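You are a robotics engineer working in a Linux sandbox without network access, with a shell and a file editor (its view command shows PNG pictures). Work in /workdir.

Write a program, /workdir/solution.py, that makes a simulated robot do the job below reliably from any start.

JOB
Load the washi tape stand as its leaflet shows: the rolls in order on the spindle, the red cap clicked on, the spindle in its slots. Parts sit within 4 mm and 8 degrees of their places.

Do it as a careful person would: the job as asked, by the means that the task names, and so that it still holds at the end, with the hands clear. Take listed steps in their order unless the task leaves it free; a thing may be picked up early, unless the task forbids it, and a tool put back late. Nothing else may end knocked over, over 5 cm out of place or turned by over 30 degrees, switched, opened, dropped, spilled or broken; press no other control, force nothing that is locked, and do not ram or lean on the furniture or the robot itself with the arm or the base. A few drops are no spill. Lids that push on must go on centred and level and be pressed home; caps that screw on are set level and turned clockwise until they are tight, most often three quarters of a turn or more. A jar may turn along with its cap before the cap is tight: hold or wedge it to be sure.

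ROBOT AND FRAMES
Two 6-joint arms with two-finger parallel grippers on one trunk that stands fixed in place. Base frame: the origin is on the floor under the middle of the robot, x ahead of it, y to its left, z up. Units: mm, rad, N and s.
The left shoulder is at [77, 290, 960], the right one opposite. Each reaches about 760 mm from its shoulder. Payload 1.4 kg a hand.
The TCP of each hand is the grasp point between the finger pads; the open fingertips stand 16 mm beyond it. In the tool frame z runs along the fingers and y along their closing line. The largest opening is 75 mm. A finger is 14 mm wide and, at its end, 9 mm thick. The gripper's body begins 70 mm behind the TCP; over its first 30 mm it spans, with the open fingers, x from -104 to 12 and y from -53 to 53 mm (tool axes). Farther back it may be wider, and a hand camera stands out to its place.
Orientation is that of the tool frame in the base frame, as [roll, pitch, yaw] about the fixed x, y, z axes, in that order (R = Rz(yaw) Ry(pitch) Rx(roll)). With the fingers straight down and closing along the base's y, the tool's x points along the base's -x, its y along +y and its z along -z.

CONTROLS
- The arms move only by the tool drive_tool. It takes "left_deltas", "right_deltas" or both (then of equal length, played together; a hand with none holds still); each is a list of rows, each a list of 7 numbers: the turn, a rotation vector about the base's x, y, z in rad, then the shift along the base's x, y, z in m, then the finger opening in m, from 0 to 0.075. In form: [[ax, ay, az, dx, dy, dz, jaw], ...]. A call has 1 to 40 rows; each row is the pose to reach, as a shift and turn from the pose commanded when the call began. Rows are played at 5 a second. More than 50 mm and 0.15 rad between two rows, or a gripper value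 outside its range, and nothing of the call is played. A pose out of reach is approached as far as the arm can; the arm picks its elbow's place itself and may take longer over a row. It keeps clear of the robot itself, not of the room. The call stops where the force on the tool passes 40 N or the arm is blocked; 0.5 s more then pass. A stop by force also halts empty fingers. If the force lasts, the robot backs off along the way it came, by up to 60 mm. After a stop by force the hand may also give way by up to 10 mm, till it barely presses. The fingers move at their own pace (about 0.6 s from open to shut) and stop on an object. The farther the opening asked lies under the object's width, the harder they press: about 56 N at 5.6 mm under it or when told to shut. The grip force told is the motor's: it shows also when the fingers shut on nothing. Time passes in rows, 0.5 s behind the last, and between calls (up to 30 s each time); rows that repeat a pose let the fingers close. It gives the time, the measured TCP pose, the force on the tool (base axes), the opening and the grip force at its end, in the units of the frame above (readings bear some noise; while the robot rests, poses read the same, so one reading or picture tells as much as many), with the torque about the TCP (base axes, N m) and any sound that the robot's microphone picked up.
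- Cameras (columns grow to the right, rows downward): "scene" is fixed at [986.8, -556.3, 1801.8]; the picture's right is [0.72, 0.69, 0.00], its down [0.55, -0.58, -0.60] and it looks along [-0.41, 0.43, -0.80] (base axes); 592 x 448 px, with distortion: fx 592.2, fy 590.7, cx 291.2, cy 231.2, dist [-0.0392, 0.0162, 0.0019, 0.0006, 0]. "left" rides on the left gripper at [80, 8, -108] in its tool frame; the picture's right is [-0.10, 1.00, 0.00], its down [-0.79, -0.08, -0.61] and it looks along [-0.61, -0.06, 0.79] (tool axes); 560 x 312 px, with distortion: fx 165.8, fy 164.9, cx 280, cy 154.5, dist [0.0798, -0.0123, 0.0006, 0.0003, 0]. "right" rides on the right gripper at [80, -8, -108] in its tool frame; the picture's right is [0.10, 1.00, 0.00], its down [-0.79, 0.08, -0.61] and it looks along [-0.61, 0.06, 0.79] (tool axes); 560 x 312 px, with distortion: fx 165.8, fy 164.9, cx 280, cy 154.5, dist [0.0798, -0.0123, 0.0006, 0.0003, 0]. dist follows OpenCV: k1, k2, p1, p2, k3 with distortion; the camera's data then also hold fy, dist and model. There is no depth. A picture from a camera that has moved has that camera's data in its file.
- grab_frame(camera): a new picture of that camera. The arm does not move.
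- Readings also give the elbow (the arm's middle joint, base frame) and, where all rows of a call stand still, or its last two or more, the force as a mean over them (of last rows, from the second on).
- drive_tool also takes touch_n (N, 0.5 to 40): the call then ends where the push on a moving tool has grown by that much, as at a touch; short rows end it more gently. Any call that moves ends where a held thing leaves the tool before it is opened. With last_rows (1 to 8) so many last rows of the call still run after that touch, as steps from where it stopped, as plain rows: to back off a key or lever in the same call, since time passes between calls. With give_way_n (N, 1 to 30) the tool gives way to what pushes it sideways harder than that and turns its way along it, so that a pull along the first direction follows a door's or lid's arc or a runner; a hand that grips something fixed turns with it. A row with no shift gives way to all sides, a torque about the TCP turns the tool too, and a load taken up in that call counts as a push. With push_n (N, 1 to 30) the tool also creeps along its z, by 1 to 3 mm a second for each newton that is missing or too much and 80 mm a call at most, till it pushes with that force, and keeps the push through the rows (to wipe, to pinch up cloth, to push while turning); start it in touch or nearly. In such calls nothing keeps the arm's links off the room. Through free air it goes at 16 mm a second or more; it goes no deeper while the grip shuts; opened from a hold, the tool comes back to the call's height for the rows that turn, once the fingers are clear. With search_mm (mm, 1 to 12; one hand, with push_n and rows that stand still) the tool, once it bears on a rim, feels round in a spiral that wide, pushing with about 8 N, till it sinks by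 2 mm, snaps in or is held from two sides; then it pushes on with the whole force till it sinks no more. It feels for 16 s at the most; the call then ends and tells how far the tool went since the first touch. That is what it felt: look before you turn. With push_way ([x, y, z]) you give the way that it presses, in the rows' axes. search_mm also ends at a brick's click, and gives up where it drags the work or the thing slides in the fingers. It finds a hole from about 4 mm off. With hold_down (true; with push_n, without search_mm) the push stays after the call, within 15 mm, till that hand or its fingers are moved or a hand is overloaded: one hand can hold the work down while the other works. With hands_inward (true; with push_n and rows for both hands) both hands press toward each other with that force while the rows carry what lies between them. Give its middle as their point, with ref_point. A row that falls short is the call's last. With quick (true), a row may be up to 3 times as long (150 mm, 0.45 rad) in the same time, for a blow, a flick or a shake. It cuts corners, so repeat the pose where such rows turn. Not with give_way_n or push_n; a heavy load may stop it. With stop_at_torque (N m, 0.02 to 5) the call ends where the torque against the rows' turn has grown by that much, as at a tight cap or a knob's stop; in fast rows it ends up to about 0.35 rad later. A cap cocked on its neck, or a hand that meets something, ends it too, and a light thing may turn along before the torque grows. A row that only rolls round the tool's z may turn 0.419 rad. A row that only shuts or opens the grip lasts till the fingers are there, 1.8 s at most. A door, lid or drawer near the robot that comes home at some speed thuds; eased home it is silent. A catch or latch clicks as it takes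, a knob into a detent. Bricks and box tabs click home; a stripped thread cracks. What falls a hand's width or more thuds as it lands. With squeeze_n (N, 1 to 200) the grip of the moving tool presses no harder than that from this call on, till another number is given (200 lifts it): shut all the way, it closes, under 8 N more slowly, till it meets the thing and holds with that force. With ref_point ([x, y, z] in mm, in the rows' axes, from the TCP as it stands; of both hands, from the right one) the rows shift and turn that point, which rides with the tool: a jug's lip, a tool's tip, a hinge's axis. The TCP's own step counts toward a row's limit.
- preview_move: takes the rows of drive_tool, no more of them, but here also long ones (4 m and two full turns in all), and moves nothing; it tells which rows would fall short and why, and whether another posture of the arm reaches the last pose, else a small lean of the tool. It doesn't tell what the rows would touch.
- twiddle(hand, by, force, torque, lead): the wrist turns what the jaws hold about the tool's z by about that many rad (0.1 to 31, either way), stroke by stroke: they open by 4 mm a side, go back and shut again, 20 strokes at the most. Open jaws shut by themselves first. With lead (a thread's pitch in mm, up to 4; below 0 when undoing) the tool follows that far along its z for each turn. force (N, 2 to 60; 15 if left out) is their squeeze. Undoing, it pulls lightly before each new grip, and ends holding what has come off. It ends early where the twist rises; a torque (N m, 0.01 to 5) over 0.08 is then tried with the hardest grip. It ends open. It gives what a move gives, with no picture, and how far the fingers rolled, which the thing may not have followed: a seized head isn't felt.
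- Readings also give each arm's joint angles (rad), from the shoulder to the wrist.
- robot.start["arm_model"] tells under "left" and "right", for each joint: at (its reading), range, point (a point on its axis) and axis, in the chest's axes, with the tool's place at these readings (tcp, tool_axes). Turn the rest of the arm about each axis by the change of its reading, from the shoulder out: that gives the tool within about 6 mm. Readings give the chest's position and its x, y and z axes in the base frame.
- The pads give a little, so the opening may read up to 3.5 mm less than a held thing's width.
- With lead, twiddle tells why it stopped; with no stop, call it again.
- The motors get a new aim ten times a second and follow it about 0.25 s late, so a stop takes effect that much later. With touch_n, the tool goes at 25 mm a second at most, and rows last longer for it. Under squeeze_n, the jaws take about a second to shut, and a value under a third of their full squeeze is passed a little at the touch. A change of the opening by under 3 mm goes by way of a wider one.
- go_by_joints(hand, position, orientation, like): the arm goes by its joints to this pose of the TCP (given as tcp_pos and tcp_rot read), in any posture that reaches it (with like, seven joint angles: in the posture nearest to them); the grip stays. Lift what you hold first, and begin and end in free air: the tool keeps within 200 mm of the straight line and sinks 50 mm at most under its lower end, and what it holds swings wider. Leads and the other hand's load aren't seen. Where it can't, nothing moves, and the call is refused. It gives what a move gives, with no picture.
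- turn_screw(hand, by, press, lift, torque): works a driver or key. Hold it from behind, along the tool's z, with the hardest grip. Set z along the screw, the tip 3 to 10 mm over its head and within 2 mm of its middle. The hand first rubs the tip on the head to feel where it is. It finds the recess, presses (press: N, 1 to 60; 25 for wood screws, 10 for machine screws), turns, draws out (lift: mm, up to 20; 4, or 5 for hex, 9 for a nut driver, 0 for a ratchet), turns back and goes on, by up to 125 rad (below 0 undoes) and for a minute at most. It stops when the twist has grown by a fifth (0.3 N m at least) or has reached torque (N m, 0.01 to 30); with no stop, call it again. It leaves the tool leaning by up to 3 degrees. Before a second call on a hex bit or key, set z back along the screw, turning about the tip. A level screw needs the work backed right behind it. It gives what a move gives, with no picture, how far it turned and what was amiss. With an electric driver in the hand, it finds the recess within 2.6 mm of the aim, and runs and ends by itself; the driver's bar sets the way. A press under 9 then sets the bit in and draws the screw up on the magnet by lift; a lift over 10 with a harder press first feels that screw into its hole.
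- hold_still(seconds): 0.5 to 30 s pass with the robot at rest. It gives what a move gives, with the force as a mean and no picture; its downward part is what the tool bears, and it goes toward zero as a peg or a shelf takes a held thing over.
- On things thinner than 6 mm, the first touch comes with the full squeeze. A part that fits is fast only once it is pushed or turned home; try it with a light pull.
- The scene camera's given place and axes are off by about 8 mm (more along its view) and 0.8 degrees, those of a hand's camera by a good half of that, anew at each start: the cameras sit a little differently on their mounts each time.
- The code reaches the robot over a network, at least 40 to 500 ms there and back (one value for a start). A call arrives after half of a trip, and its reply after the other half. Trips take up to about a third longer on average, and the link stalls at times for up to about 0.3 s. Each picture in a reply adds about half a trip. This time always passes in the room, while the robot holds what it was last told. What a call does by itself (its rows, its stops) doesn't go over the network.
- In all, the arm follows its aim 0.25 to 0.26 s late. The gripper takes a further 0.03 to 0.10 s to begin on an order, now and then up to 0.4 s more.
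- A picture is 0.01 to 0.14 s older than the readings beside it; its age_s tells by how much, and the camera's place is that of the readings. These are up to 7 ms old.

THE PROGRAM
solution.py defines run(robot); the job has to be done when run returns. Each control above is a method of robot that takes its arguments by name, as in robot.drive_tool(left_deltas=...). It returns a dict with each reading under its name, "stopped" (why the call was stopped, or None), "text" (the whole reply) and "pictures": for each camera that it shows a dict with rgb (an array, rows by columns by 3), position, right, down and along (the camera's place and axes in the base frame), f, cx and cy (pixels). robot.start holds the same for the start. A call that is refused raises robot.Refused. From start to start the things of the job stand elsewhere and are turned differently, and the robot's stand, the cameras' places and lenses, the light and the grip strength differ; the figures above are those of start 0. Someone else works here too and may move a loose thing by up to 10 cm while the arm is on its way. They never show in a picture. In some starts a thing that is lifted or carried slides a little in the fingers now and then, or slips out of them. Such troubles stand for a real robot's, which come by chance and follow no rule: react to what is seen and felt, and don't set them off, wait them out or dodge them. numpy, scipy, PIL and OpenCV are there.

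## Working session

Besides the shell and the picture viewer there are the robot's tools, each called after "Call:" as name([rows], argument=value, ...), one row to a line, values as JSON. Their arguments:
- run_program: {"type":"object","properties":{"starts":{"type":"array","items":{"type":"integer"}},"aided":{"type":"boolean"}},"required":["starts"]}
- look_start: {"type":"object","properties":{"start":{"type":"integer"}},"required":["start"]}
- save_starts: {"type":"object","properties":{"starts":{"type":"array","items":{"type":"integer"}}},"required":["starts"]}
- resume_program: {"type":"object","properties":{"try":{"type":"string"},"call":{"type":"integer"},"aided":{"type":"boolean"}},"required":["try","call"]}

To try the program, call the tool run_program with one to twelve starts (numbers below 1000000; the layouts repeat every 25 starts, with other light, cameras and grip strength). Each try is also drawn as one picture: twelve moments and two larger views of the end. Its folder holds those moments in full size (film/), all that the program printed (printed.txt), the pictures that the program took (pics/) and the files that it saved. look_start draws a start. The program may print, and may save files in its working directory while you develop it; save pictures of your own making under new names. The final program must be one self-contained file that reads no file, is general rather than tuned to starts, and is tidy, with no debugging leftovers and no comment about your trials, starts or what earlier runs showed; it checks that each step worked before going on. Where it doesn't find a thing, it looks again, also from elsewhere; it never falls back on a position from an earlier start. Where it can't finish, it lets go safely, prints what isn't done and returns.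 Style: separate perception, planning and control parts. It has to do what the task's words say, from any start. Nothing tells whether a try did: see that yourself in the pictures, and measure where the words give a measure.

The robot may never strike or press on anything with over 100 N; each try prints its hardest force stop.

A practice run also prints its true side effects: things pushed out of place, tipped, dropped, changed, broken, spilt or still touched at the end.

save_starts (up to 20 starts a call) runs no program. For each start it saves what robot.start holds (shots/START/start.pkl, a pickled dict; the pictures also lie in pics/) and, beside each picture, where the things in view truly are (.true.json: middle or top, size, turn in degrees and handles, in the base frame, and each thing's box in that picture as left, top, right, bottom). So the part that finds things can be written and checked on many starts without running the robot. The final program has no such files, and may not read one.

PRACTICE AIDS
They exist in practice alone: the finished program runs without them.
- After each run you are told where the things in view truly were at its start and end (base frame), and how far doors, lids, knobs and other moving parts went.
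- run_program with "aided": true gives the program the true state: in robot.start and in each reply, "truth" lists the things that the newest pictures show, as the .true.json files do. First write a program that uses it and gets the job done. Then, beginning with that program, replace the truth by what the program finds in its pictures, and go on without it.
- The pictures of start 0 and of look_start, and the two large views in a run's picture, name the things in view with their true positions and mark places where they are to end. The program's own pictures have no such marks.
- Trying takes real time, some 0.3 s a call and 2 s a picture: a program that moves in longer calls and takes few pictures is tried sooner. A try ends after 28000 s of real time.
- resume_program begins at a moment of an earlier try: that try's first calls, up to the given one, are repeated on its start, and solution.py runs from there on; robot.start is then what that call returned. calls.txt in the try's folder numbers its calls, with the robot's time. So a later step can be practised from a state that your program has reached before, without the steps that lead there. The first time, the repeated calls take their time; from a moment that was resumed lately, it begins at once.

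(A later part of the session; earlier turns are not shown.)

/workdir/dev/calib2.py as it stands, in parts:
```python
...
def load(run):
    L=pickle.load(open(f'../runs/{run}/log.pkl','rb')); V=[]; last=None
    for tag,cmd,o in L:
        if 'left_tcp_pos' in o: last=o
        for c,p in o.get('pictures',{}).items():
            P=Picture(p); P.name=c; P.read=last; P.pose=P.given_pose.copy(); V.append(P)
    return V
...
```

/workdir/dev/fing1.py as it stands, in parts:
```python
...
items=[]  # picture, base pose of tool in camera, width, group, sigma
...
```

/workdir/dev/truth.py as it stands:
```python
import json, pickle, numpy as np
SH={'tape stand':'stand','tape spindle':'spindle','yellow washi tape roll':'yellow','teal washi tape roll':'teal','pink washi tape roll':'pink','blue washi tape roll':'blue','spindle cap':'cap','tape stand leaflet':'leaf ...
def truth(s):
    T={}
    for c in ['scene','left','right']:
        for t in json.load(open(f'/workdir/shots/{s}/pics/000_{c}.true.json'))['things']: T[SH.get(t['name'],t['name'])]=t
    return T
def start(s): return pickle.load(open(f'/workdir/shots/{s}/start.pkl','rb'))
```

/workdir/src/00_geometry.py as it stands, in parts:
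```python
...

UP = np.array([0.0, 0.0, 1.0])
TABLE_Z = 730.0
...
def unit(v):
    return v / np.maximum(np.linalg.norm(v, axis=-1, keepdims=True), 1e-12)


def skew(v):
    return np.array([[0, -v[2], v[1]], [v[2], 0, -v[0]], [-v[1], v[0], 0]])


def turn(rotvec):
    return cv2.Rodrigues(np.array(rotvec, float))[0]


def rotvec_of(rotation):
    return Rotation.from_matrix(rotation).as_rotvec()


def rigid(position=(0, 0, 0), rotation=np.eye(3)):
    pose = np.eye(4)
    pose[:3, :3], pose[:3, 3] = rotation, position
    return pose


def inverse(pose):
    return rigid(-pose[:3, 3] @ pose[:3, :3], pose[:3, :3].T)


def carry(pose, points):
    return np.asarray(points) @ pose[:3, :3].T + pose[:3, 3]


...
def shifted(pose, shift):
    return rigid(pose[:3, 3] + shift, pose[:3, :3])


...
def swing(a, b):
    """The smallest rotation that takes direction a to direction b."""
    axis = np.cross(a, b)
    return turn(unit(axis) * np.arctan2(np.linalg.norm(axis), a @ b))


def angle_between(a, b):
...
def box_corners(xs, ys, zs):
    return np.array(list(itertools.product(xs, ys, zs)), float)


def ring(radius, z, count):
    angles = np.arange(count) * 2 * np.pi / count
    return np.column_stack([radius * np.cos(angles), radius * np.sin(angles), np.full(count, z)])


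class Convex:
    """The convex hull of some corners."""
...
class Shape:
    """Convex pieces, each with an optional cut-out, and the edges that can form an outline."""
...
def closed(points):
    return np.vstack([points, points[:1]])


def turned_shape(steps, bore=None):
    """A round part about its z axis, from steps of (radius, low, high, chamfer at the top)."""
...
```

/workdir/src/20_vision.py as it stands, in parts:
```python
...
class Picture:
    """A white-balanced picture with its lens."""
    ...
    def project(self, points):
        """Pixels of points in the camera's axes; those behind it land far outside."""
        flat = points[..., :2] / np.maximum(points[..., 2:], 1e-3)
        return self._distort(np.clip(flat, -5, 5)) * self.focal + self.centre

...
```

```bash
cd /workdir && cat dev/calib2.py dev/calib3.py dev/fing1.py dev/err3.py && python3 -c "
import pickle,json
s=pickle.load(open('shots/0/start.pkl','rb'))
for k,v in s.items():
    if k=='pictures': print(k,{c:list(p.keys()) for c,p in v.items()})
    elif k=='text': print(k,len(v))
    else: print(k,v)
"; cat shots/0/pics/000_scene.true.json | head -c 2500
```

```text
exec(open('/workdir/src/00_geometry.py').read()); exec(open('/workdir/src/20_vision.py').read()); exec(open('/workdir/dev/shapes_dev.py').read())
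from truth import *
import sys
np.set_printoptions(suppress=True,linewidth=170,precision=2)
COL=dict(blue=Colour(-113,.5,20),cap=Colour(6,.85,11),pink=Colour(-24,.35,16),spindle=Colour(58,.34,10),stand=Colour(34,.3,15,-.3),teal=Colour(178,.78,22),yellow=Colour(81,.68,10))
names=list(COL)
def load(run):
    L=pickle.load(open(f'../runs/{run}/log.pkl','rb')); V=[]; last=None
    for tag,cmd,o in L:
        if 'left_tcp_pos' in o: last=o
        for c,p in o.get('pictures',{}).items():
            P=Picture(p); P.name=c; P.read=last; P.pose=P.given_pose.copy(); V.append(P)
    return V
def dark(P):
    m=((P.rgb.max(2)<62)&(P.saturation<.2)).astype(np.uint8); m[:135]=0
    m=cv2.morphologyEx(m,cv2.MORPH_OPEN,np.ones((5,5),np.uint8))
    return cv2.dilate(m,np.ones((7,7),np.uint8))>0
def covers(P,shapes,poses):
    D={}
    for n in names:
        T=inverse(P.pose)@poses[n]; w=P.window(shapes[n],T); d=np.full((P.height,P.width),np.inf)
        if d[w].size: d[w]=P.render(shapes[n],T,w)[0]
        D[n]=d
    base=np.where(dark(P),1.,np.inf) if P.name!='scene' else np.full((P.height,P.width),np.inf)
    return {n:np.min([base]+[D[m] for m in names if m!=n],0) for n in names}
def coarse(P,shapes,poses):
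    lk={n:P.likeness(COL[n]) for n in names}; S={}
    for n in names:
        T=inverse(P.pose)@poses[n]; w=P.window(shapes[n],T)
        if P.rays[w].size==0: continue
        d,c=P.render(shapes[n],T,w)
        if c.sum()<20: continue
        X=carry(P.pose,P.rays[w][c]*d[c][:,None]); S[n]=X[::max(1,len(X)//150)]
    def score(x):
        Ti=inverse(nudge(P.given_pose,x)); s=0
        for n,X in S.items():
            u=P.project(carry(Ti,X)); s+=(sample(lk[n],u)*P.contains(u)).mean()
        return s-0.02*np.sum((x/[8,8,8,.05,.05,.05])**2)
    best=max((np.array([0,0,0,a,b,0]) for a in np.arange(-.12,.121,.015) for b in np.arange(-.09,.091,.015)),key=score)
    from scipy.optimize import minimize
    sc=np.array([8,8,8,.03,.03,.03]); r=minimize(lambda y:-score(y*sc),best/sc,method='Powell',options=dict(xtol=.03,ftol=1e-3))
    P.pose=nudge(P.given_pose,r.x*sc)
if __name__=='__main__':
    T=truth(0); poses={n:on_table(*T[n]['centre'][:2],np.radians(T[n]['yaw']) if n=='stand' else 0) for n in names}
    shapes={n:make_shape(n,G0) for n in names}
    out={}
    for run in ['005_start0','006_start0','007_start25']:
        V=load(run)
        for P in V: coarse(P,shapes,poses)
        out[run]=[P.pose for P in V]
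    pickle.dump(out,open('coarse.pkl','wb'))
from calib2 import *
T=truth(0); poses={n:on_table(*T[n]['centre'][:2],np.radians(T[n]['yaw']) if n=='stand' else 0) for n in names}; P0=dict(poses)
V=[]
for run,ps in pickle.load(open('coarse.pkl','rb')).items():
    for P,p in zip(load(run),ps): P.pose=p; P.run=run; V.append(P)
g=dict(G0); keys=list(g)
tight=dict(bl=.2,bw=.2,uh=.2,p2=.2,ch=.2,yellowH=.2,tealH=.2,pinkH=.2,blueH=.2,pc=.3,um=.01,uc=.01,bc=.7)
def same(n,g2,base):
    # rebuild with identical sample counts
    return make_shape(n,g2)
NV=len(V); nk=len(keys); NB=len(names)
bias=np.zeros((4,NB)); camid=lambda P:{'left':0,'right':1,'scene':2}[P.name] 
for it,reach in enumerate([5,4,3,3,2,2,2,2,2]):
    shapes={n:make_shape(n,g) for n in names}
    pert={}
    for n in names:
        for k in keys:
            for e in (1e-3,-1e-3):
                s2=make_shape(n,{**g,k:g[k]+e}) if (it==0 or (n,k) in used) else None
                if s2 is None: break
                a=s2.edges(np.array([100,0,100.]))[0]; b=shapes[n].edges(np.array([100,0,100.]))[0]
                if a.shape==b.shape:
                    if abs(a-b).max()>0: pert[n,k]=(s2,e)
                    break
    if it==0: used=set(pert)|{(n,k) for n in names for k in keys if abs(make_shape(n,{**g,k:g[k]+.01}).corners-shapes[n].corners).max()>0}
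    N=6*NV+3*NB+nk+bias.size; H=np.zeros((N,N)); b=np.zeros(N); res={n:[] for n in names}
    for i,P in enumerate(V):
        cv=covers(P,shapes,poses); P.dots=[]
        for j,n in enumerate(names):
            Tr=inverse(P.pose)@poses[n]
            X,u,nr,ln,sl=outline(P,shapes[n],Tr,cv[n])
            if len(X)<8: continue
            d,st=find_edges(P.contrast(COL[n]),u,nr,reach); d=d-bias[camid(P),j]
            w=np.minimum(ln,2)/2*np.clip(st/np.percentile(st,75).clip(1e-3),0,1)**2*(st>1.5)/(1+(d/(reach*.25))**2)**2/.4**2
            gb=np.einsum('ni,nij->nj',nr,sl); Jb=np.c_[gb,np.cross(X,gb)]
            J=np.zeros((len(X),N)); J[:,6*i:6*i+6]=-Jb@adjoint(inverse(Tr)); J[:,6*NV+3*j:6*NV+3*j+3]=Jb[:,[0,1,5]]
            eye=inverse(Tr)[:3,3]; A=shapes[n].edges(eye)[0]; idx=[np.abs(A-x).sum(1).argmin() for x in X]
            for k,key in enumerate(keys):
                if (n,key) in pert and it>1:
                    s2,e=pert[n,key]; J[:,6*NV+3*NB+k]=((s2.edges(eye)[0][idx]-X)*gb).sum(1)/e
            J[:,6*NV+3*NB+nk+camid(P)*NB+j]=1
            H+=J.T@(J*w[:,None]); b+=J.T@(w*d); res[n]+=list(d[st>3]); P.dots.append((u,u+nr*d[:,None],w))
    sig=np.r_[np.tile([15,15,15,.1,.1,.1],NV),np.concatenate([[.3,.3,.005 if n=='stand' else 1e-6] for n in names]),[tight.get(k,2) for k in keys],np.full(bias.size,.15 if it>3 else 1e-4)]
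    cur=np.r_[np.concatenate([twist_between(P.given_pose,P.pose) for P in V]),np.concatenate([twist_between(P0[n],poses[n])[[0,1,5]] for n in names]),[g[k]-G0[k] for k in keys],bias.ravel()]
    x=np.linalg.solve(H+np.diag(1/sig**2),b-cur/sig**2)
    for i,P in enumerate(V): P.pose=nudge(P.pose,x[6*i:6*i+6])
    for j,n in enumerate(names): a=x[6*NV+3*j:][:3]; poses[n]=nudge(poses[n],np.array([a[0],a[1],0,0,0,a[2]]))
    for k,key in enumerate(keys): g[key]+=x[6*NV+3*NB+k]
    bias+=x[-bias.size:].reshape(bias.shape)
    print(it,{n:round(float(np.median(np.abs(r))*1.48),2) for n,r in res.items()})
print({k:round(float(v),2) for k,v in g.items()}); print(names); print(bias[:3])
print({n:(poses[n][:2,3]-P0[n][:2,3]).round(1).tolist() for n in names})
pickle.dump((g,poses,[(P.run,P.name,P.pose,P.given_pose,P.read) for P in V]),open('fine.pkl','wb'))
def draw(P,x,y,w,h,sc):
    im=cv2.resize(np.clip(P.rgb[y:y+h,x:x+w,::-1]*1.3,0,255).astype(np.uint8),None,fx=sc,fy=sc,interpolation=cv2.INTER_CUBIC)
    for u,m,ww in P.dots:
        for a,q in zip(u,ww): cv2.circle(im,tuple(((a-[x,y]+.5)*sc-.5).round().astype(int)),1,(0,255,0) if q>1 else (255,0,255),-1)
    return im
cv2.imwrite('z.png',np.vstack([draw(V[8],230,40,330,180,4),draw(V[13],20,0,330,200,4)]))
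from fing0 import *
SEC0=np.array([[16,-3,2,1,3.3],[9,-6,3,0,4.5],[0,-11,3,0,6.5],[-15,-22,3,0,10.5],[-35,-44,3,0,16],[-52,-68,3,0,20]],float)
items=[]  # picture, base pose of tool in camera, width, group, sigma
def nominal(P,read,hand): return inverse(P.given_pose)@rigid(read[hand+'_tcp_pos'],rpy(read[hand+'_tcp_rot']))
gi=0
for s in range(30):
    st=start(s)
    for hand in('left','right'):
        P=Picture(st['pictures'][hand]); items.append([P,nominal(P,st,hand),75,gi,'own']); gi+=1
for i,w in((14,75),(15,40),(16,0),(12,75)): items.append([V[i],nominal(V[14],V[14].read,'right'),w,gi,'own2'])
gi+=1
for i in (28,31,34,37):
    for k in(1,2): items.append([V[i+k],inverse(V[i+k].pose)@tool_of(V[i],np.zeros(6)),75,gi,'ext']); gi+=1
X6=np.zeros((gi,6)); sec=SEC0.copy()
# coarse: shift search on darkness
done=set()
for P,T0,w,gi_,kind in items:
    if kind=='ext' or gi_ in done: continue
    done.add(gi_); con=-P.rgb.mean(2); sh=[finger(sec,s) for s in(-1,1)]
    U=[];Nn=[]
    for s,f in zip((-1,1),sh):
        X,u,nr,ln,sl=outline(P,f,T0@rigid((0,s*w/2,0)),np.full((P.height,P.width),np.inf)); k=X[:,2]>-20; U.append(u[k]);Nn.append(nr[k])
    U=np.vstack(U);Nn=np.vstack(Nn)
    best=max(((a,b) for a in range(-14,15) for b in range(-14,15)),key=lambda d:np.clip(sample(con,U+d-1.5*Nn)-sample(con,U+d+1.5*Nn),-40,40).sum())
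    X6[gi_,:3]=T0[:3,:3].T@np.r_[np.array(best)*147/165,0]
for it,reach in enumerate([5,4,3,3,2,2,2,2]):
    sh={s:finger(sec,s) for s in(-1,1)}; N=X6.size+24; H=np.zeros((N,N)); b=np.zeros(N); res=[]
    A={s:sh[s].edges(np.ones(3))[0] for s in(-1,1)}; dA={}
    for s in(-1,1):
        dA[s]=[]
        for k in range(24):
            s2=sec.copy(); s2[k//4,1+k%4]+=1e-5; dA[s].append((finger(s2,s).edges(np.ones(3))[0]-A[s])/1e-5)
        dA[s]=np.array(dA[s])
    for P,T0,w,gi_,kind in items:
        T=nudge(T0,X6[gi_]); con=-P.rgb.mean(2)
        for s in(-1,1):
            cov=np.full((P.height,P.width),np.inf); To=T@rigid((0,-s*w/2,0)); win=P.window(sh[-s],To); cov[win]=P.render(sh[-s],To,win)[0]-5
            X,u,nr,ln,sl=outline(P,sh[s],T@rigid((0,s*w/2,0)),cov)
            k=X[:,2]>-50; X,u,nr,ln,sl=X[k],u[k],nr[k],ln[k],sl[k]
            if len(X)<3: continue
            d,st=find_edges(con,u,nr,reach); wt=np.minimum(ln,2)/2*np.clip(st/20,0,1)**2/(1+(d/(reach*.25))**2)**2/.4**2*(5 if kind!='own' else 1)
            gb=np.einsum('ni,nij->nj',nr,sl); J=np.zeros((len(X),N)); J[:,6*gi_:6*gi_+6]=np.c_[gb,np.cross(X+[0,s*w/2,0],gb)]
            idx=[np.abs(A[s]-x).sum(1).argmin() for x in X]; J[:,-24:]=np.einsum('knj,nj->nk',dA[s][:,idx],gb)
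            H+=J.T@(J*wt[:,None]); b+=J.T@(wt*d); res+=list(d[st>10])
    sig=np.r_[np.tile([3,3,3,.005,.005,.005],len(X6)),np.tile([3,2,.5,2],6)]; sig[-22-0]=.5
    cur=np.r_[X6.ravel(),(sec-SEC0)[:,1:].ravel()]
    x=np.linalg.solve(H+np.diag(1/sig**2),b-cur/sig**2); X6+=x[:-24].reshape(-1,6); sec[:,1:]+=x[-24:].reshape(6,4)
    print(it,np.median(np.abs(res))*1.48)
print(sec); print('mean',X6[:60].mean(0)*[1,1,1,57,57,57],'std',X6[:60].std(0)*[1,1,1,57,57,57]); print(X6[60:]*[1,1,1,57,57,57])
def ov(k,sc,rad):
    P,T0,w,gi_,kind=items[k]; return overlay(P,P.pose@nudge(T0,X6[gi_]),w,sec,sc,np.array(rad))
cv2.imwrite('z.png',np.vstack([np.hstack([ov(k,3,[150,75]) for k in(60,61)]),np.hstack([ov(k,5,[45,45]) for k in(64,66,68,70)])]))
from calib2 import *
from kin import *
from scipy.optimize import least_squares
g,poses,V=pickle.load(open('fine.pkl','rb'))
for hand in ['right']:
  K=Kin(start(0),hand)
  D=[(np.array(read[name+'_joint angles'])[IDX],pose,given,read) for run,name,pose,given,read in V if name==hand and 'start0' in run]
  M=[inverse(rigid(read[hand+'_tcp_pos'],rpy(read[hand+'_tcp_rot'])))@given for q,pose,given,read in D]
  def res(x,mode):
    r=[]
    for (q,pose,given,read),m in zip(D,M):
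        tool=rigid(read[hand+'_tcp_pos'],rpy(read[hand+'_tcp_rot'])); mount=M[3]
        if mode=='cam': tool=given@inverse(mount)
        if mode!='joints': q,_=K.ik(tool[:3,3],tool[:3,:3],q)
        p,R=K.fk(q+x[:6]); t=twist_between(nudge(rigid(p,R)@mount,x[6:12]),pose); r+=list(t*[1,1,1,200,200,200])
    return np.r_[r,x[:6]/.03*.5,x[6:9]/4*.5,x[9:12]/.008*.5]
  for mode in('cam','joints','tcp'):
    s=least_squares(res,np.zeros(12),args=(mode,),x_scale=np.r_[[.01]*6,1,1,1,[.01]*3]); r=s.fun[:-12].reshape(-1,6)
    print(hand,mode,'dq',s.x[:6]*1000,'mount',s.x[6:9],np.degrees(s.x[9:12]),'\n   rms',r.std(0)[:3],np.degrees(r.std(0)[3:]/200))
  for (q,pose,given,read),m,e in zip(D,M,r):
    p,R,J=K.fk(q,True); T=pose; w=T[:3,:3]@e[3:]/200; v=T[:3,:3]@e[:3]+np.cross(w,p-T[:3,3])
    print(q,m[:3,3],'res',e[:3].round(1),'dq',(1000*np.linalg.solve(J,np.r_[v,w])).round(0))
for s in range(30):
    st=start(s); o=[]
    for hand in ['left','right']:
        tool=rigid(st[hand+'_tcp_pos'],rpy(st[hand+'_tcp_rot'])); m=inverse(tool)@Picture(st['pictures'][hand]).given_pose; o+=[m[:3,3].round(1),(np.array(st['arm_model'][hand]['tcp'])+st['chest position']-tool[:3,3]).round(1)]
    if s%3==1: print(s,*o)
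stopped None
text 690
t 0.0
left_tcp_pos [307.0, 134.7, 953.5]
left_tcp_rot [3.136, 0.014, 3.133]
left_force [-0.1, 1.2, -0.3]
left_moment [0.0, 0.0, -0.01]
left_gripper_width 75.3
left_gripper_force 0.0
left_joint angles [0.524, 0.234, 0.0, 1.667, 1.232, 1.583, 0.515]
left_elbow [131.0, 261.5, 1216.2]
right_tcp_pos [375.7, -186.4, 953.4]
right_tcp_rot [3.131, 0.0, -3.133]
right_force [-0.4, -0.4, 0.0]
right_moment [-0.01, 0.02, -0.02]
right_gripper_width 75.1
right_gripper_force 0.0
right_joint angles [0.302, 0.407, 0.0, 1.44, 1.292, 1.56, 0.293]
right_elbow [179.9, -264.5, 1202.9]
chest position [-0.0, 0.1, 960.0]
chest axes [[1.0, -0.0002, 0.0], [0.0002, 1.0, 0.0], [0.0, 0.0, 1.0]]
pictures {'scene': ['position', 'right', 'down', 'along', 'f', 'cx', 'cy', 'fy', 'dist', 'model', 'age_s', 'rgb'], 'right': ['position', 'right', 'down', 'along', 'f', 'cx', 'cy', 'fy', 'dist', 'model', 'age_s', 'rgb'], 'left': ['position', 'right', 'down', 'along', 'f', 'cx', 'cy', 'fy', 'dist', 'model', 'age_s', 'rgb']}
arm_model {'left': {'at': [0.52342, 0.2337, 0.0, 1.66627, 1.23185, 1.58214, 0.51417], 'range': [[-2.58309, 3.01942], [-1.53589, 2.05949], [0.0, 0.0], [0.03491, 3.05433], [-1.53589, 1.53589], [0.03491, 3.10669], [-2.05949, 2.05949]], 'point': [[60.0, 300.0, -40.9], [77.3, 290.0, 0.0], [77.3, 290.0, 0.0], [130.3, 259.4, 256.8], [347.9, 133.8, 234.4], [382.7, 113.7, 160.8], [349.0, 133.7, 125.1]], 'axis': [[0.0, 0.0, -1.0], [0.4999, 0.8661, 0.0], [0.0, 0.0, 0.0], [0.4999, 0.8661, 0.0], [0.4999, 0.8661, 0.0], [0.8661, -0.4999, 0.0099], [-0.0142, -0.0049, 0.9999]], 'slides': [False, False, False, False, False, False, False], 'tcp': [306.9, 134.7, -6.5], 'tool_axes': [[-0.9999, 0.0093, -0.0142], [0.0092, 0.9999, 0.0051], [0.0142, 0.0049, -0.9999]]}, 'right': {'at': [0.30212, 0.40701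, 0.0, 1.43937, 1.29154, 1.5612, 0.29391], 'range': [[-2.58309, 3.01942], [-1.53589, 2.05949], [0.0, 0.0], [0.03491, 3.05433], [-1.53589, 1.53589], [0.03491, 3.10669], [-2.05949, 2.05949]], 'point': [[60.0, -300.0, -40.9], [79.1, -294.0, 0.0], [79.1, -294.0, 0.0], [178.8, -262.9, 242.4], [419.5, -187.9, 233.5], [457.5, -176.1, 159.7], [419.8, -187.5, 124.2]], 'axis': [[0.0, 0.0, 1.0], [-0.2976, 0.9547, 0.0], [0.0, 0.0, 0.0], [-0.2976, 0.9547, 0.0], [-0.2976, 0.9547, 0.0], [-0.9547, -0.2976, -0.0038], [0.0007, 0.0104, -0.9999]], 'slides': [False, False, False, False, False, False, False], 'tcp': [375.9, -186.5, -6.8], 'tool_axes': [[-1.0, -0.0083, -0.0008], [-0.0083, 0.9999, 0.0104], [0.0007, 0.0104, -0.9999]]}}
{"time_s": 0.0, "things": [{"name": "tape stand", "centre": [509.0, -90.0, 761.0], "size": [116.0, 80.0, 62.0], "yaw": 178.0, "tilt": 0, "foot_top_z": [730.0, 792.0], "box": [238, 231, 301, 295]}, {"name": "tape spindle", "centre": [476.0, 54.0, 783.0], "size": [40.0, 40.0, 107.0], "yaw": 178.0, "tilt": 0, "foot_top_z": [730.0, 837.0], "box": [295, 190, 312, 226]}, {"name": "yellow washi tape roll", "centre": [597.0, 11.0, 737.0], "size": [47.0, 47.0, 15.0], "yaw": -17.0, "tilt": 0, "foot_top_z": [730.0, 745.0], "box": [320, 251, 343, 273]}, {"name": "teal washi tape roll", "centre": [689.0, -110.0, 742.0], "size": [51.0, 51.0, 25.0], "yaw": 11.0, "tilt": 0, "foot_top_z": [730.0, 755.0], "box": [313, 309, 340, 338]}, {"name": "pink washi tape roll", "centre": [342.0, 104.0, 737.0], "size": [45.0, 45.0, 15.0], "yaw": -126.0, "tilt": 0, "foot_top_z": [730.0, 745.0], "box": [267, 168, 286, 186]}, {"name": "blue washi tape roll", "centre": [374.0, -152.0, 740.0], "size": [49.0, 49.0, 20.0], "yaw": 57.0, "tilt": 0, "foot_top_z": [730.0, 750.0], "box": [194, 236, 218, 260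]}, {"name": "spindle cap", "centre": [367.0, -20.0, 739.0], "size": [39.0, 39.0, 18.0], "yaw": 53.0, "tilt": 0, "foot_top_z": [730.0, 748.0], "box": [239, 205, 256, 221]}, {"name": "tape stand leaflet", "centre": [588.0, 284.0, 863.0], "size": [420.0, 193.0, 265.0], "yaw": -11.0, "tilt": 0, "foot_top_z": [730.0, 995.0], "box": [318, 46, 523, 272]}]}
```

View /workdir/start0/pics/000_scene.png

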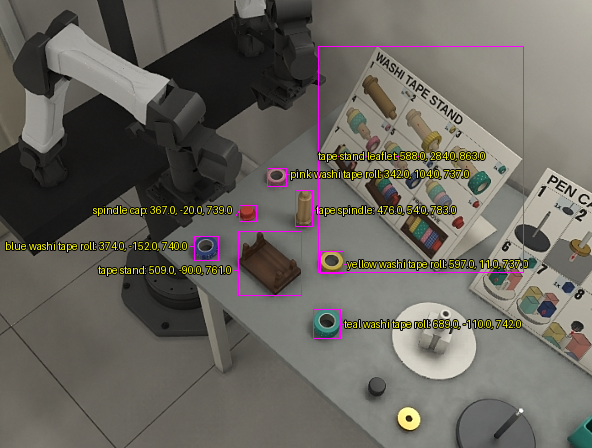

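```bash
cd /workdir/dev && cat > mont2.py <<'E'
import cv2,numpy as np,sys
ims=[cv2.resize(cv2.imread(f'../shots/{s}/pics/000_scene.png'),(296,224),interpolation=cv2.INTER_AREA) for s in range(25)]
cv2.imwrite('z.png',np.vstack([np.hstack(ims[i:i+5]) for i in range(0,25,5)]))
E
python3 mont2.py; python3 -c "
from truth import *
for s in range(25):
    T=truth(s); print(s,T['leaflet']['centre'][:2],T['leaflet']['yaw'],'stand',T['stand']['centre'][:2],T['stand']['yaw'],'sp',T['spindle']['centre'][:2], [ (k[:12],v['centre'][:2]) for k,v in T.items() if 'leaflet' in k and k!='leaflet'])
"
```

```text
0 [588.0, 284.0] -11.0 stand [509.0, -90.0] 178.0 sp [476.0, 54.0] []
1 [750.0, 290.0] -30.0 stand [477.0, -5.0] 13.0 sp [453.0, 179.0] []Traceback (most recent call last):
  File "<string>", line 4, in <module>
    T=truth(s); print(s,T['leaflet']['centre'][:2],T['leaflet']['yaw'],'stand',T['stand']['centre'][:2],T['stand']['yaw'],'sp',T['spindle']['centre'][:2], [ (k[:12],v['centre'][:2]) for k,v in T.items() if 'leaflet' in k and k!='leaflet'])
                        ~^^^^^^^^^^^
KeyError: 'leaflet'
```

View /workdir/dev/z.png

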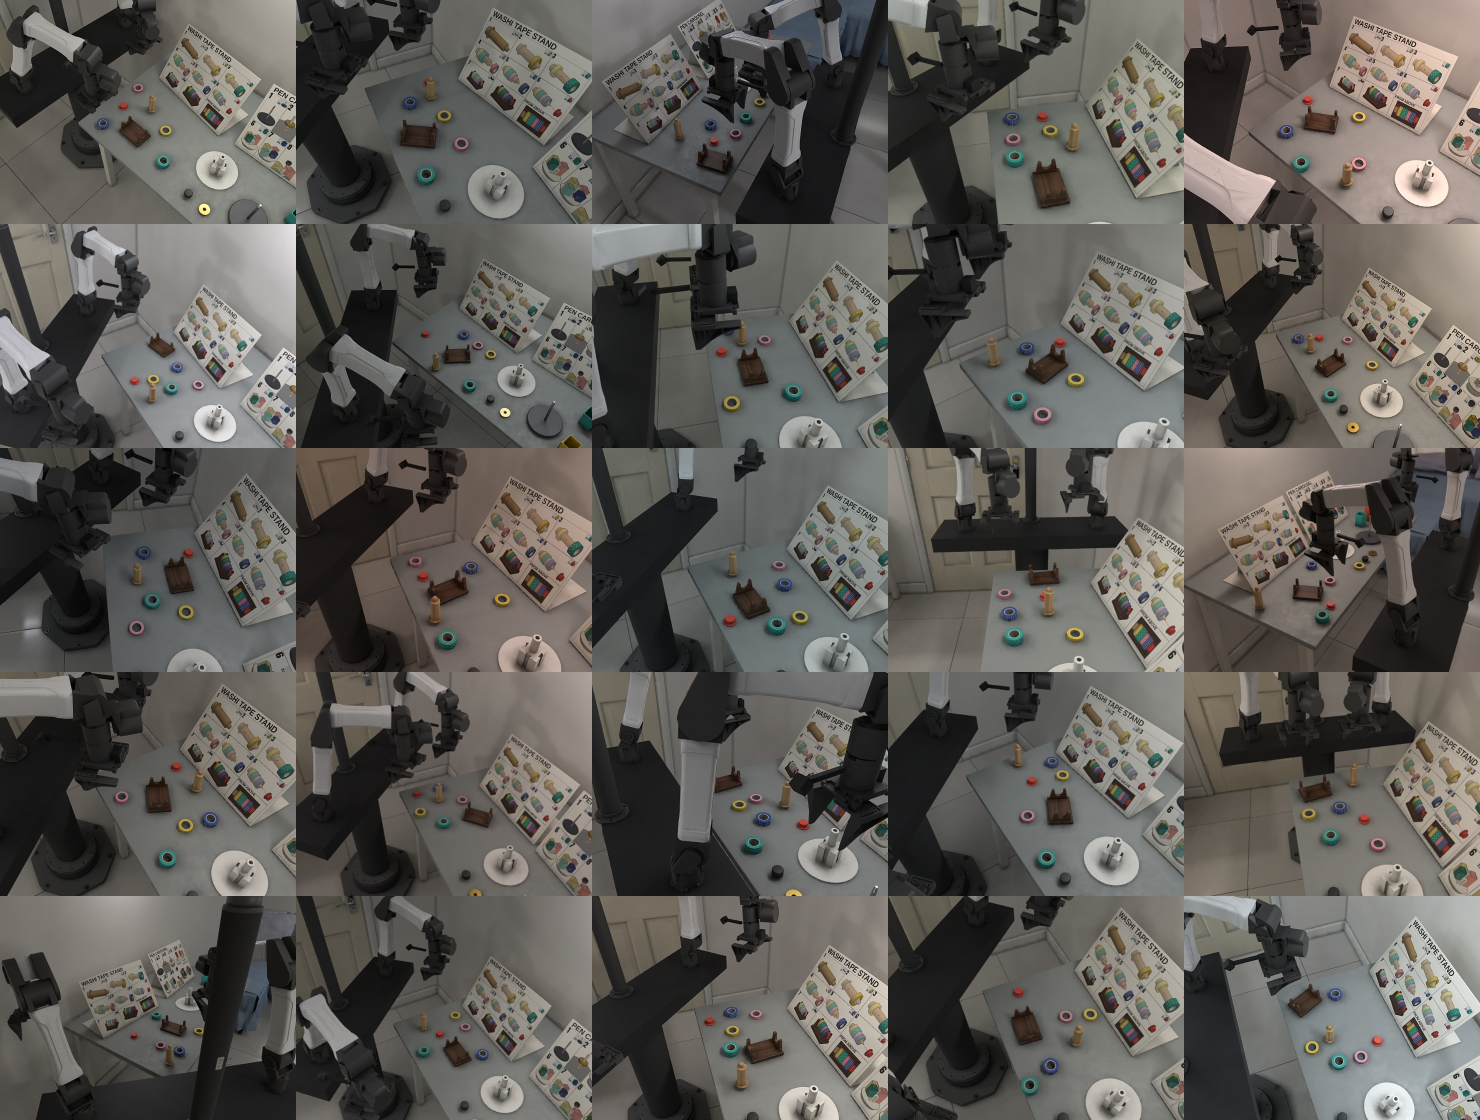

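```bash
cd /workdir && cat > src/10_models.py <<'E'


# ======================================================================================
# Models: the kit and the robot
# ======================================================================================

LEAFLET_ORDER = ("yellow", "teal", "pink", "blue")
ROLL_RADIUS = {"yellow": 23.75, "teal": 25.75, "pink": 22.85, "blue": 24.9}
ROLL_HEIGHT = {"yellow": 14.8, "teal": 24.8, "pink": 14.8, "blue": 19.7}
CORE_RADIUS = 17.15
JOURNAL_RADIUS, FLANGE_RADIUS, PEG_RADIUS = 14.0, 20.0, 6.8
FLANGE_TOP, BARREL_TOP, PEG_TOP = 17.0, 94.5, 107.0
CAP_FLANGE, CAP_HEIGHT = 3.5, 17.5
LOADED_LENGTH = BARREL_TOP + CAP_HEIGHT
SLOT_RADIUS, SLOT_CENTRE, STAND_TOP = 15.0, 46.0, 61.8


def stand_shape():
    """A base and two slotted uprights; the slots' axis is the x axis."""
    length, width, base = 57.6, 39.9, 14.0
    rim = np.array([(length, width), (-length, width), (-length, -width), (length, -width)])
    pieces = [(Convex(box_corners((-length, length), (-width, width), (0, base))), None)]
    lines = [closed(np.column_stack([rim, np.full(4, z)])) for z in (0, base)]
    lines += [np.array([(x, y, 0), (x, y, base)]) for x, y in rim]
    slot = [(SLOT_RADIUS * np.cos(a), SLOT_CENTRE - SLOT_RADIUS * np.sin(a))
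            for a in np.linspace(0, np.pi, 13)]
    horn = [(32, base), (24, STAND_TOP), (19, STAND_TOP), (SLOT_RADIUS, 57)]
    face = horn + slot + [(-y, z) for y, z in horn[::-1]]
    notch = slot + [(y, STAND_TOP + 1) for y in (-SLOT_RADIUS, SLOT_RADIUS)]

    def slab(profile, xs):
        return np.array([(x, y, z) for x in xs for y, z in profile], float)

    for side in (-1, 1):
        xs = (45.0 * side, 54.7 * side)
        pieces.append((Convex(slab(face, xs)), Convex(slab(notch, (44 * side, 56 * side)))))
        lines += [slab(face, [x]) for x in xs] + [slab([face[i]], xs) for i in (1, -2)]
    return Shape(pieces, lines)


SHAPES = {
    "stand": stand_shape(),
    "spindle": turned_shape([(JOURNAL_RADIUS, 0, 14, 0), (FLANGE_RADIUS, 14, FLANGE_TOP, 0),
                             (JOURNAL_RADIUS, FLANGE_TOP, BARREL_TOP, 2),
                             (PEG_RADIUS, BARREL_TOP, PEG_TOP, 1.7)]),
    "cap": turned_shape([(FLANGE_RADIUS - 0.2, 0, CAP_FLANGE, 0),
                         (JOURNAL_RADIUS - 0.1, CAP_FLANGE, CAP_HEIGHT, 0)]),
    **{name: turned_shape([(ROLL_RADIUS[name], 0, ROLL_HEIGHT[name], 0)], bore=CORE_RADIUS)
       for name in LEAFLET_ORDER},
}


def seat_height(name):
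    """Where a part's underside belongs on the spindle."""
    if name == "cap":
        return BARREL_TOP
    return FLANGE_TOP + sum(ROLL_HEIGHT[n] + 0.2 for n in LEAFLET_ORDER[:LEAFLET_ORDER.index(name)])


HANDS = ("left", "right")
FULL_OPENING = 75.0
FINGER_SECTIONS = np.array([
    # z, x from, x to, y inside, y outside
    [16, -5.1, 5.3, 0.0, 2.5],
    [9, -11.0, 6.4, -0.2, 3.1],
    [0, -18.8, 6.2, -0.1, 4.7],
    [-15, -32.4, 7.4, 0.8, 6.8],
    [-35, -50.1, 7.1, 2.0, 15.6],
    [-52, -72.2, 7.5, 3.6, 22.2],
])


def finger_sections(side, opening):
    return [box_corners((x0, x1), side * (opening / 2 + np.array([y0, y1])), (z,))
            for z, x0, x1, y0, y1 in FINGER_SECTIONS]


def finger_shape(side, opening):
    sections = finger_sections(side, opening)
    pieces = [(Convex(np.vstack(pair)), None) for pair in zip(sections, sections[1:])]
    ridges = [np.array([section[i] for section in sections[:5]]) for i in range(4)]
    return Shape(pieces, ridges + [closed(sections[0][[0, 1, 3, 2]])])


def finger_bulk(side, opening):
    """What a finger can touch with: its blade, its tip and its carriage."""
    sections = finger_sections(side, opening)
    ys = side * (opening / 2 + np.array([0, 9, 22]))
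    return [np.vstack(sections[:4] + [box_corners((-7, 7), ys[:2], (16, -15))]),
            np.vstack(sections[3:]), box_corners((-92, 8), ys[::2], (-54, -68))]


PALM = box_corners((-104, 12), (-53, 53), (-64, -100))
WRIST = np.vstack([ring(42, z, 10) for z in (-100, -200)]) + (-44, 0, 0)
CAMERA_HOUSING = box_corners((-16, 16), (-16, 16), (-26, 4))
CAMERA_ROD = box_corners((0, 80), (-14, 14), (-108, -135))
LINK_RADIUS = 48.0


def limb(a, b, radius):
    """Corners of a prism round a link from a to b."""
    along = unit(b - a)
    rim = ring(radius, 0, 6) @ swing(UP, along).T
    return np.vstack([rim + a - 0.7 * radius * along, rim + b + 0.7 * radius * along])


def pose_from_reading(reply, hand):
    rotation = Rotation.from_euler("xyz", reply[hand + "_tcp_rot"]).as_matrix()
    return rigid(reply[hand + "_tcp_pos"], rotation)


class Chain:
    """The kinematics of one arm, from the robot's arm model. Works on stacks of postures."""

    def __init__(self, start, hand):
        model = start["arm_model"][hand]
        chest = rigid(start["chest position"], np.array(start["chest axes"]).T)
        limits = np.array(model["range"])
        moving = limits[:, 1] > limits[:, 0]
        self.low, self.high = limits[moving].T
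        self.rest = np.array(model["at"])[moving]
        self.points = carry(chest, np.array(model["point"])[moving])
        self.axes = unit(np.array(model["axis"])[moving] @ chest[:3, :3].T)
        axes = Rotation.from_matrix(np.array(model["tool_axes"]).T).as_matrix()
        self.rest_tool = chest @ rigid(model["tcp"], axes)
        self.base = self.points[0]
        self._crosses = [skew(axis) for axis in self.axes]

    def layout(self, joints):
        """The tool's pose, and a point on each joint's axis with that axis."""
        change = np.asarray(joints) - self.rest
        motion = np.tile(np.eye(4), change.shape[:-1] + (1, 1))
        points, axes = [], []
        for i, cross in enumerate(self._crosses):
            points.append(motion[..., :3, :3] @ self.points[i] + motion[..., :3, 3])
            axes.append(motion[..., :3, :3] @ self.axes[i])
            angle = change[..., i, None, None]
            rotation = np.eye(3) + np.sin(angle) * cross + (1 - np.cos(angle)) * cross @ cross
            motion = motion @ rigid(self.points[i] - rotation @ self.points[i], rotation)
        return motion @ self.rest_tool, np.stack(points, axis=-2), np.stack(axes, axis=-2)

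    def tool(self, joints):
        return self.layout(joints)[0]

    def tool_and_jacobian(self, joints):
        """The tool's pose, and its shift and turn in base axes for each joint's turn."""
        tool, points, axes = self.layout(joints)
        shifts = np.cross(axes, tool[..., None, :3, 3] - points)
        return tool, np.concatenate([shifts, axes], axis=-1).swapaxes(-1, -2)

    def facing(self, positions):
        """An elbow-up posture, hand down, that faces each position."""
        sight, rest = positions - self.base, self.points[3] - self.base
        heading = np.arctan2(sight[..., 1], sight[..., 0]) - np.arctan2(rest[1], rest[0])
        joints = np.tile([0, 0.6, 1.5, 0.6, np.pi / 2, 0], heading.shape + (1,))
        joints[..., 0] = self.rest[0] + heading * self.axes[0, 2]
        return joints

    def solve(self, poses, seed=None, margin=0.0):
        """The postures that come nearest to these poses, and whether they reach them."""
        if seed is None:
            seed = self.facing(poses[..., :3, 3] - 150 * poses[..., :3, 2])
        joints = np.array(np.broadcast_to(seed, poses.shape[:-2] + (6,)))
        scale = np.array([1, 1, 1, 200, 200, 200])
        for _ in range(24):
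            tool, jacobian = self.tool_and_jacobian(joints)
            turns = rotvec_of(poses[..., :3, :3] @ tool[..., :3, :3].swapaxes(-1, -2))
            miss = np.concatenate([poses[..., :3, 3] - tool[..., :3, 3], turns], axis=-1) * scale
            size = np.linalg.norm(miss, axis=-1)
            if size.max() < 0.005:
                break
            jacobian = jacobian * scale[:, None]
            across = jacobian.swapaxes(-1, -2)
            damping = (1 + 20 * size)[..., None, None] * np.eye(6)
            step = np.linalg.solve(across @ jacobian + damping, across @ miss[..., None])[..., 0]
            step /= np.maximum(1, np.abs(step).max(axis=-1, keepdims=True) / 0.5)
            joints = np.clip(joints + step, self.low + margin, self.high - margin)
        return joints, size < 0.2
E
python3 - <<'E'
import re
p='/workdir/src/00_geometry.py'; s=open(p).read()
s=s.replace('''def rotvec_of(rotation):
    return Rotation.from_matrix(rotation).as_rotvec()
''','''def turns(axis, angles):
    """A stack of rotations about one axis."""
    cross, angles = skew(axis), np.asarray(angles, float)[..., None, None]
    return np.eye(3) + np.sin(angles) * cross + (1 - np.cos(angles)) * cross @ cross


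def rotvec_of(rotation):
    flat = Rotation.from_matrix(rotation.reshape(-1, 3, 3)).as_rotvec()
    return flat.reshape(rotation.shape[:-1])
''')
s=s.replace('''    pose = np.eye(4)
    pose[:3, :3], pose[:3, 3] = rotation, position
    return pose


def inverse(pose):
    return rigid(-pose[:3, 3] @ pose[:3, :3], pose[:3, :3].T)


def carry(pose, points):
    return np.asarray(points) @ pose[:3, :3].T + pose[:3, 3]
''','''    stack = np.broadcast_shapes(np.shape(position)[:-1], np.shape(rotation)[:-2])
    pose = np.zeros(stack + (4, 4))
    pose[..., :3, :3], pose[..., :3, 3], pose[..., 3, 3] = rotation, position, 1
    return pose


def inverse(pose):
    back = pose[..., :3, :3].swapaxes(-1, -2)
    return rigid(-(back @ pose[..., :3, 3:])[..., 0], back)


def carry(pose, points):
    """A point, or a list of points, moved by a pose or by each of a stack of poses."""
    points = np.asarray(points, float)
    origin = pose[..., :3, 3] if points.ndim == 1 else pose[..., None, :3, 3]
    return points @ pose[..., :3, :3].swapaxes(-1, -2) + origin
''')
s=s.replace('''    return rigid(pose[:3, 3] + shift, pose[:3, :3])''','''    return rigid(pose[..., :3, 3] + shift, pose[..., :3, :3])''')
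s=s.replace('''    axis = np.cross(a, b)
    return turn(unit(axis) * np.arctan2(np.linalg.norm(axis), a @ b))''','''    axis = np.cross(a, b)
    if np.linalg.norm(axis) < 1e-9:
        axis = 1e-9 * np.cross(a, np.eye(3)[np.abs(a).argmin()])
    return turn(unit(axis) * np.arctan2(np.linalg.norm(axis), a @ b))''')
s=s.replace('''UP = np.array([0.0, 0.0, 1.0])''','''X, Y, UP = np.eye(3)''')
open(p,'w').write(s)
p='/workdir/src/10_models.py'; s=open(p).read()
s=s.replace('''        self._crosses = [skew(axis) for axis in self.axes]
''','')
s=s.replace('''        for i, cross in enumerate(self._crosses):
            points.append(motion[..., :3, :3] @ self.points[i] + motion[..., :3, 3])
            axes.append(motion[..., :3, :3] @ self.axes[i])
            angle = change[..., i, None, None]
            rotation = np.eye(3) + np.sin(angle) * cross + (1 - np.cos(angle)) * cross @ cross
            motion = motion @ rigid(self.points[i] - rotation @ self.points[i], rotation)
''','''        for i, (point, axis) in enumerate(zip(self.points, self.axes)):
            points.append(carry(motion, point))
            axes.append(motion[..., :3, :3] @ axis)
            rotation = turns(axis, change[..., i])
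            motion = motion @ rigid(point - rotation @ point, rotation)
''')
s=s.replace('''            turns = rotvec_of(poses[..., :3, :3] @ tool[..., :3, :3].swapaxes(-1, -2))
            miss = np.concatenate([poses[..., :3, 3] - tool[..., :3, 3], turns], axis=-1) * scale''','''            twist = rotvec_of(poses[..., :3, :3] @ tool[..., :3, :3].swapaxes(-1, -2))
            miss = np.concatenate([poses[..., :3, 3] - tool[..., :3, 3], twist], axis=-1) * scale''')
open(p,'w').write(s)
E
cat > build.sh <<'E'
#!/bin/sh
cd /workdir && cat src/*.py > solution.py && python3 -m py_compile solution.py && wc -l solution.py
E
chmod +x build.sh
cat > dev/lib.py <<'E'
import os
os.environ['OMP_NUM_THREADS']=os.environ['OPENBLAS_NUM_THREADS']='1'
import glob,pickle,sys,time
for _f in sorted(glob.glob('/workdir/src/*.py')): exec(compile(open(_f).read(),_f,'exec'))
from truth import truth,start,SH
np.set_printoptions(suppress=True,linewidth=170,precision=2)
E
cat > dev/t_model.py <<'E'
from lib import *
g,poses,V=pickle.load(open('fine.pkl','rb'))
print({k:round(float(v),2) for k,v in g.items()})
L=pickle.load(open('../runs/007_start25/log.pkl','rb'))
pics=[(c,p) for tag,cmd,o in L for c,p in o.get('pictures',{}).items()]
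V7=[v for v in V if v[0]=='007_start25']
print([(i,v[1]) for i,v in enumerate(V7)])
st=start(25); ch=Chain(st,'right'); mount=inverse(pose_from_reading(st,'right'))@Picture(st['pictures']['right']).given_pose
out=[]
for i,v in enumerate(V7):
    if v[1]!='left' or V7[i-1][1]!='right': continue
    P=Picture(pics[i][1]); tool=V7[i-1][2]@inverse(mount); C=inverse(v[2])
    q,ok=ch.solve(tool); _,pts,_=ch.layout(q)
    sets=[carry(tool,c) for c in [PALM,WRIST,CAMERA_ROD]+finger_bulk(1,75)+finger_bulk(-1,75)]+[carry(V7[i-1][2],CAMERA_HOUSING)]+[limb(pts[a],pts[b],LINK_RADIUS) for a,b in((2,3),(3,4))]
    c=P.project(carry(C,carry(tool,[0,0,-90]))).round().astype(int); sc=4; x,y=np.clip(c-[85,85],0,[560-170,312-170])
    im=cv2.resize(np.clip(P.rgb[y:y+170,x:x+170,::-1]*1.5,0,255).astype(np.uint8),None,fx=sc,fy=sc,interpolation=cv2.INTER_CUBIC)
    for s_ in sets:
        u=(P.project(carry(C,s_))-[x,y]+.5)*sc; cv2.polylines(im,[cv2.convexHull(u.astype(np.int32))],True,(0,255,0),1)
    out.append(im)
print(len(out)); cv2.imwrite('z.png',np.hstack([out[0],out[2]]))
E
cd dev && python3 t_model.py
```

```text
{'jr': 13.94, 'f0': 13.75, 'f1': 16.9, 'fr': 19.98, 'br': 14.07, 'bc': 1.99, 'b2': 94.51, 'pr': 6.8, 'pc': 1.73, 'p2': 106.9, 'cfr': 20.07, 'cf1': 3.58, 'cjr': 14.05, 'ch': 17.3, 'rc': 17.15, 'yellowR': 23.74, 'yellowH': 14.55, 'tealR': 25.75, 'tealH': 24.49, 'pinkR': 22.89, 'pinkH': 14.73, 'blueR': 25.01, 'blueH': 19.4, 'bl': 57.31, 'bw': 39.75, 'bh': 14.03, 'ub': 32.07, 'ut': 23.96, 'uh': 61.6, 'um': 19.0, 'uc': 57.0, 'sr': 14.88, 'sz': 46.18, 'x0': 45.06, 'x1': 54.66}
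[(0, 'right'), (1, 'left'), (2, 'scene'), (3, 'right'), (4, 'left'), (5, 'scene'), (6, 'right'), (7, 'left'), (8, 'scene'), (9, 'right'), (10, 'left'), (11, 'scene')]
4
```

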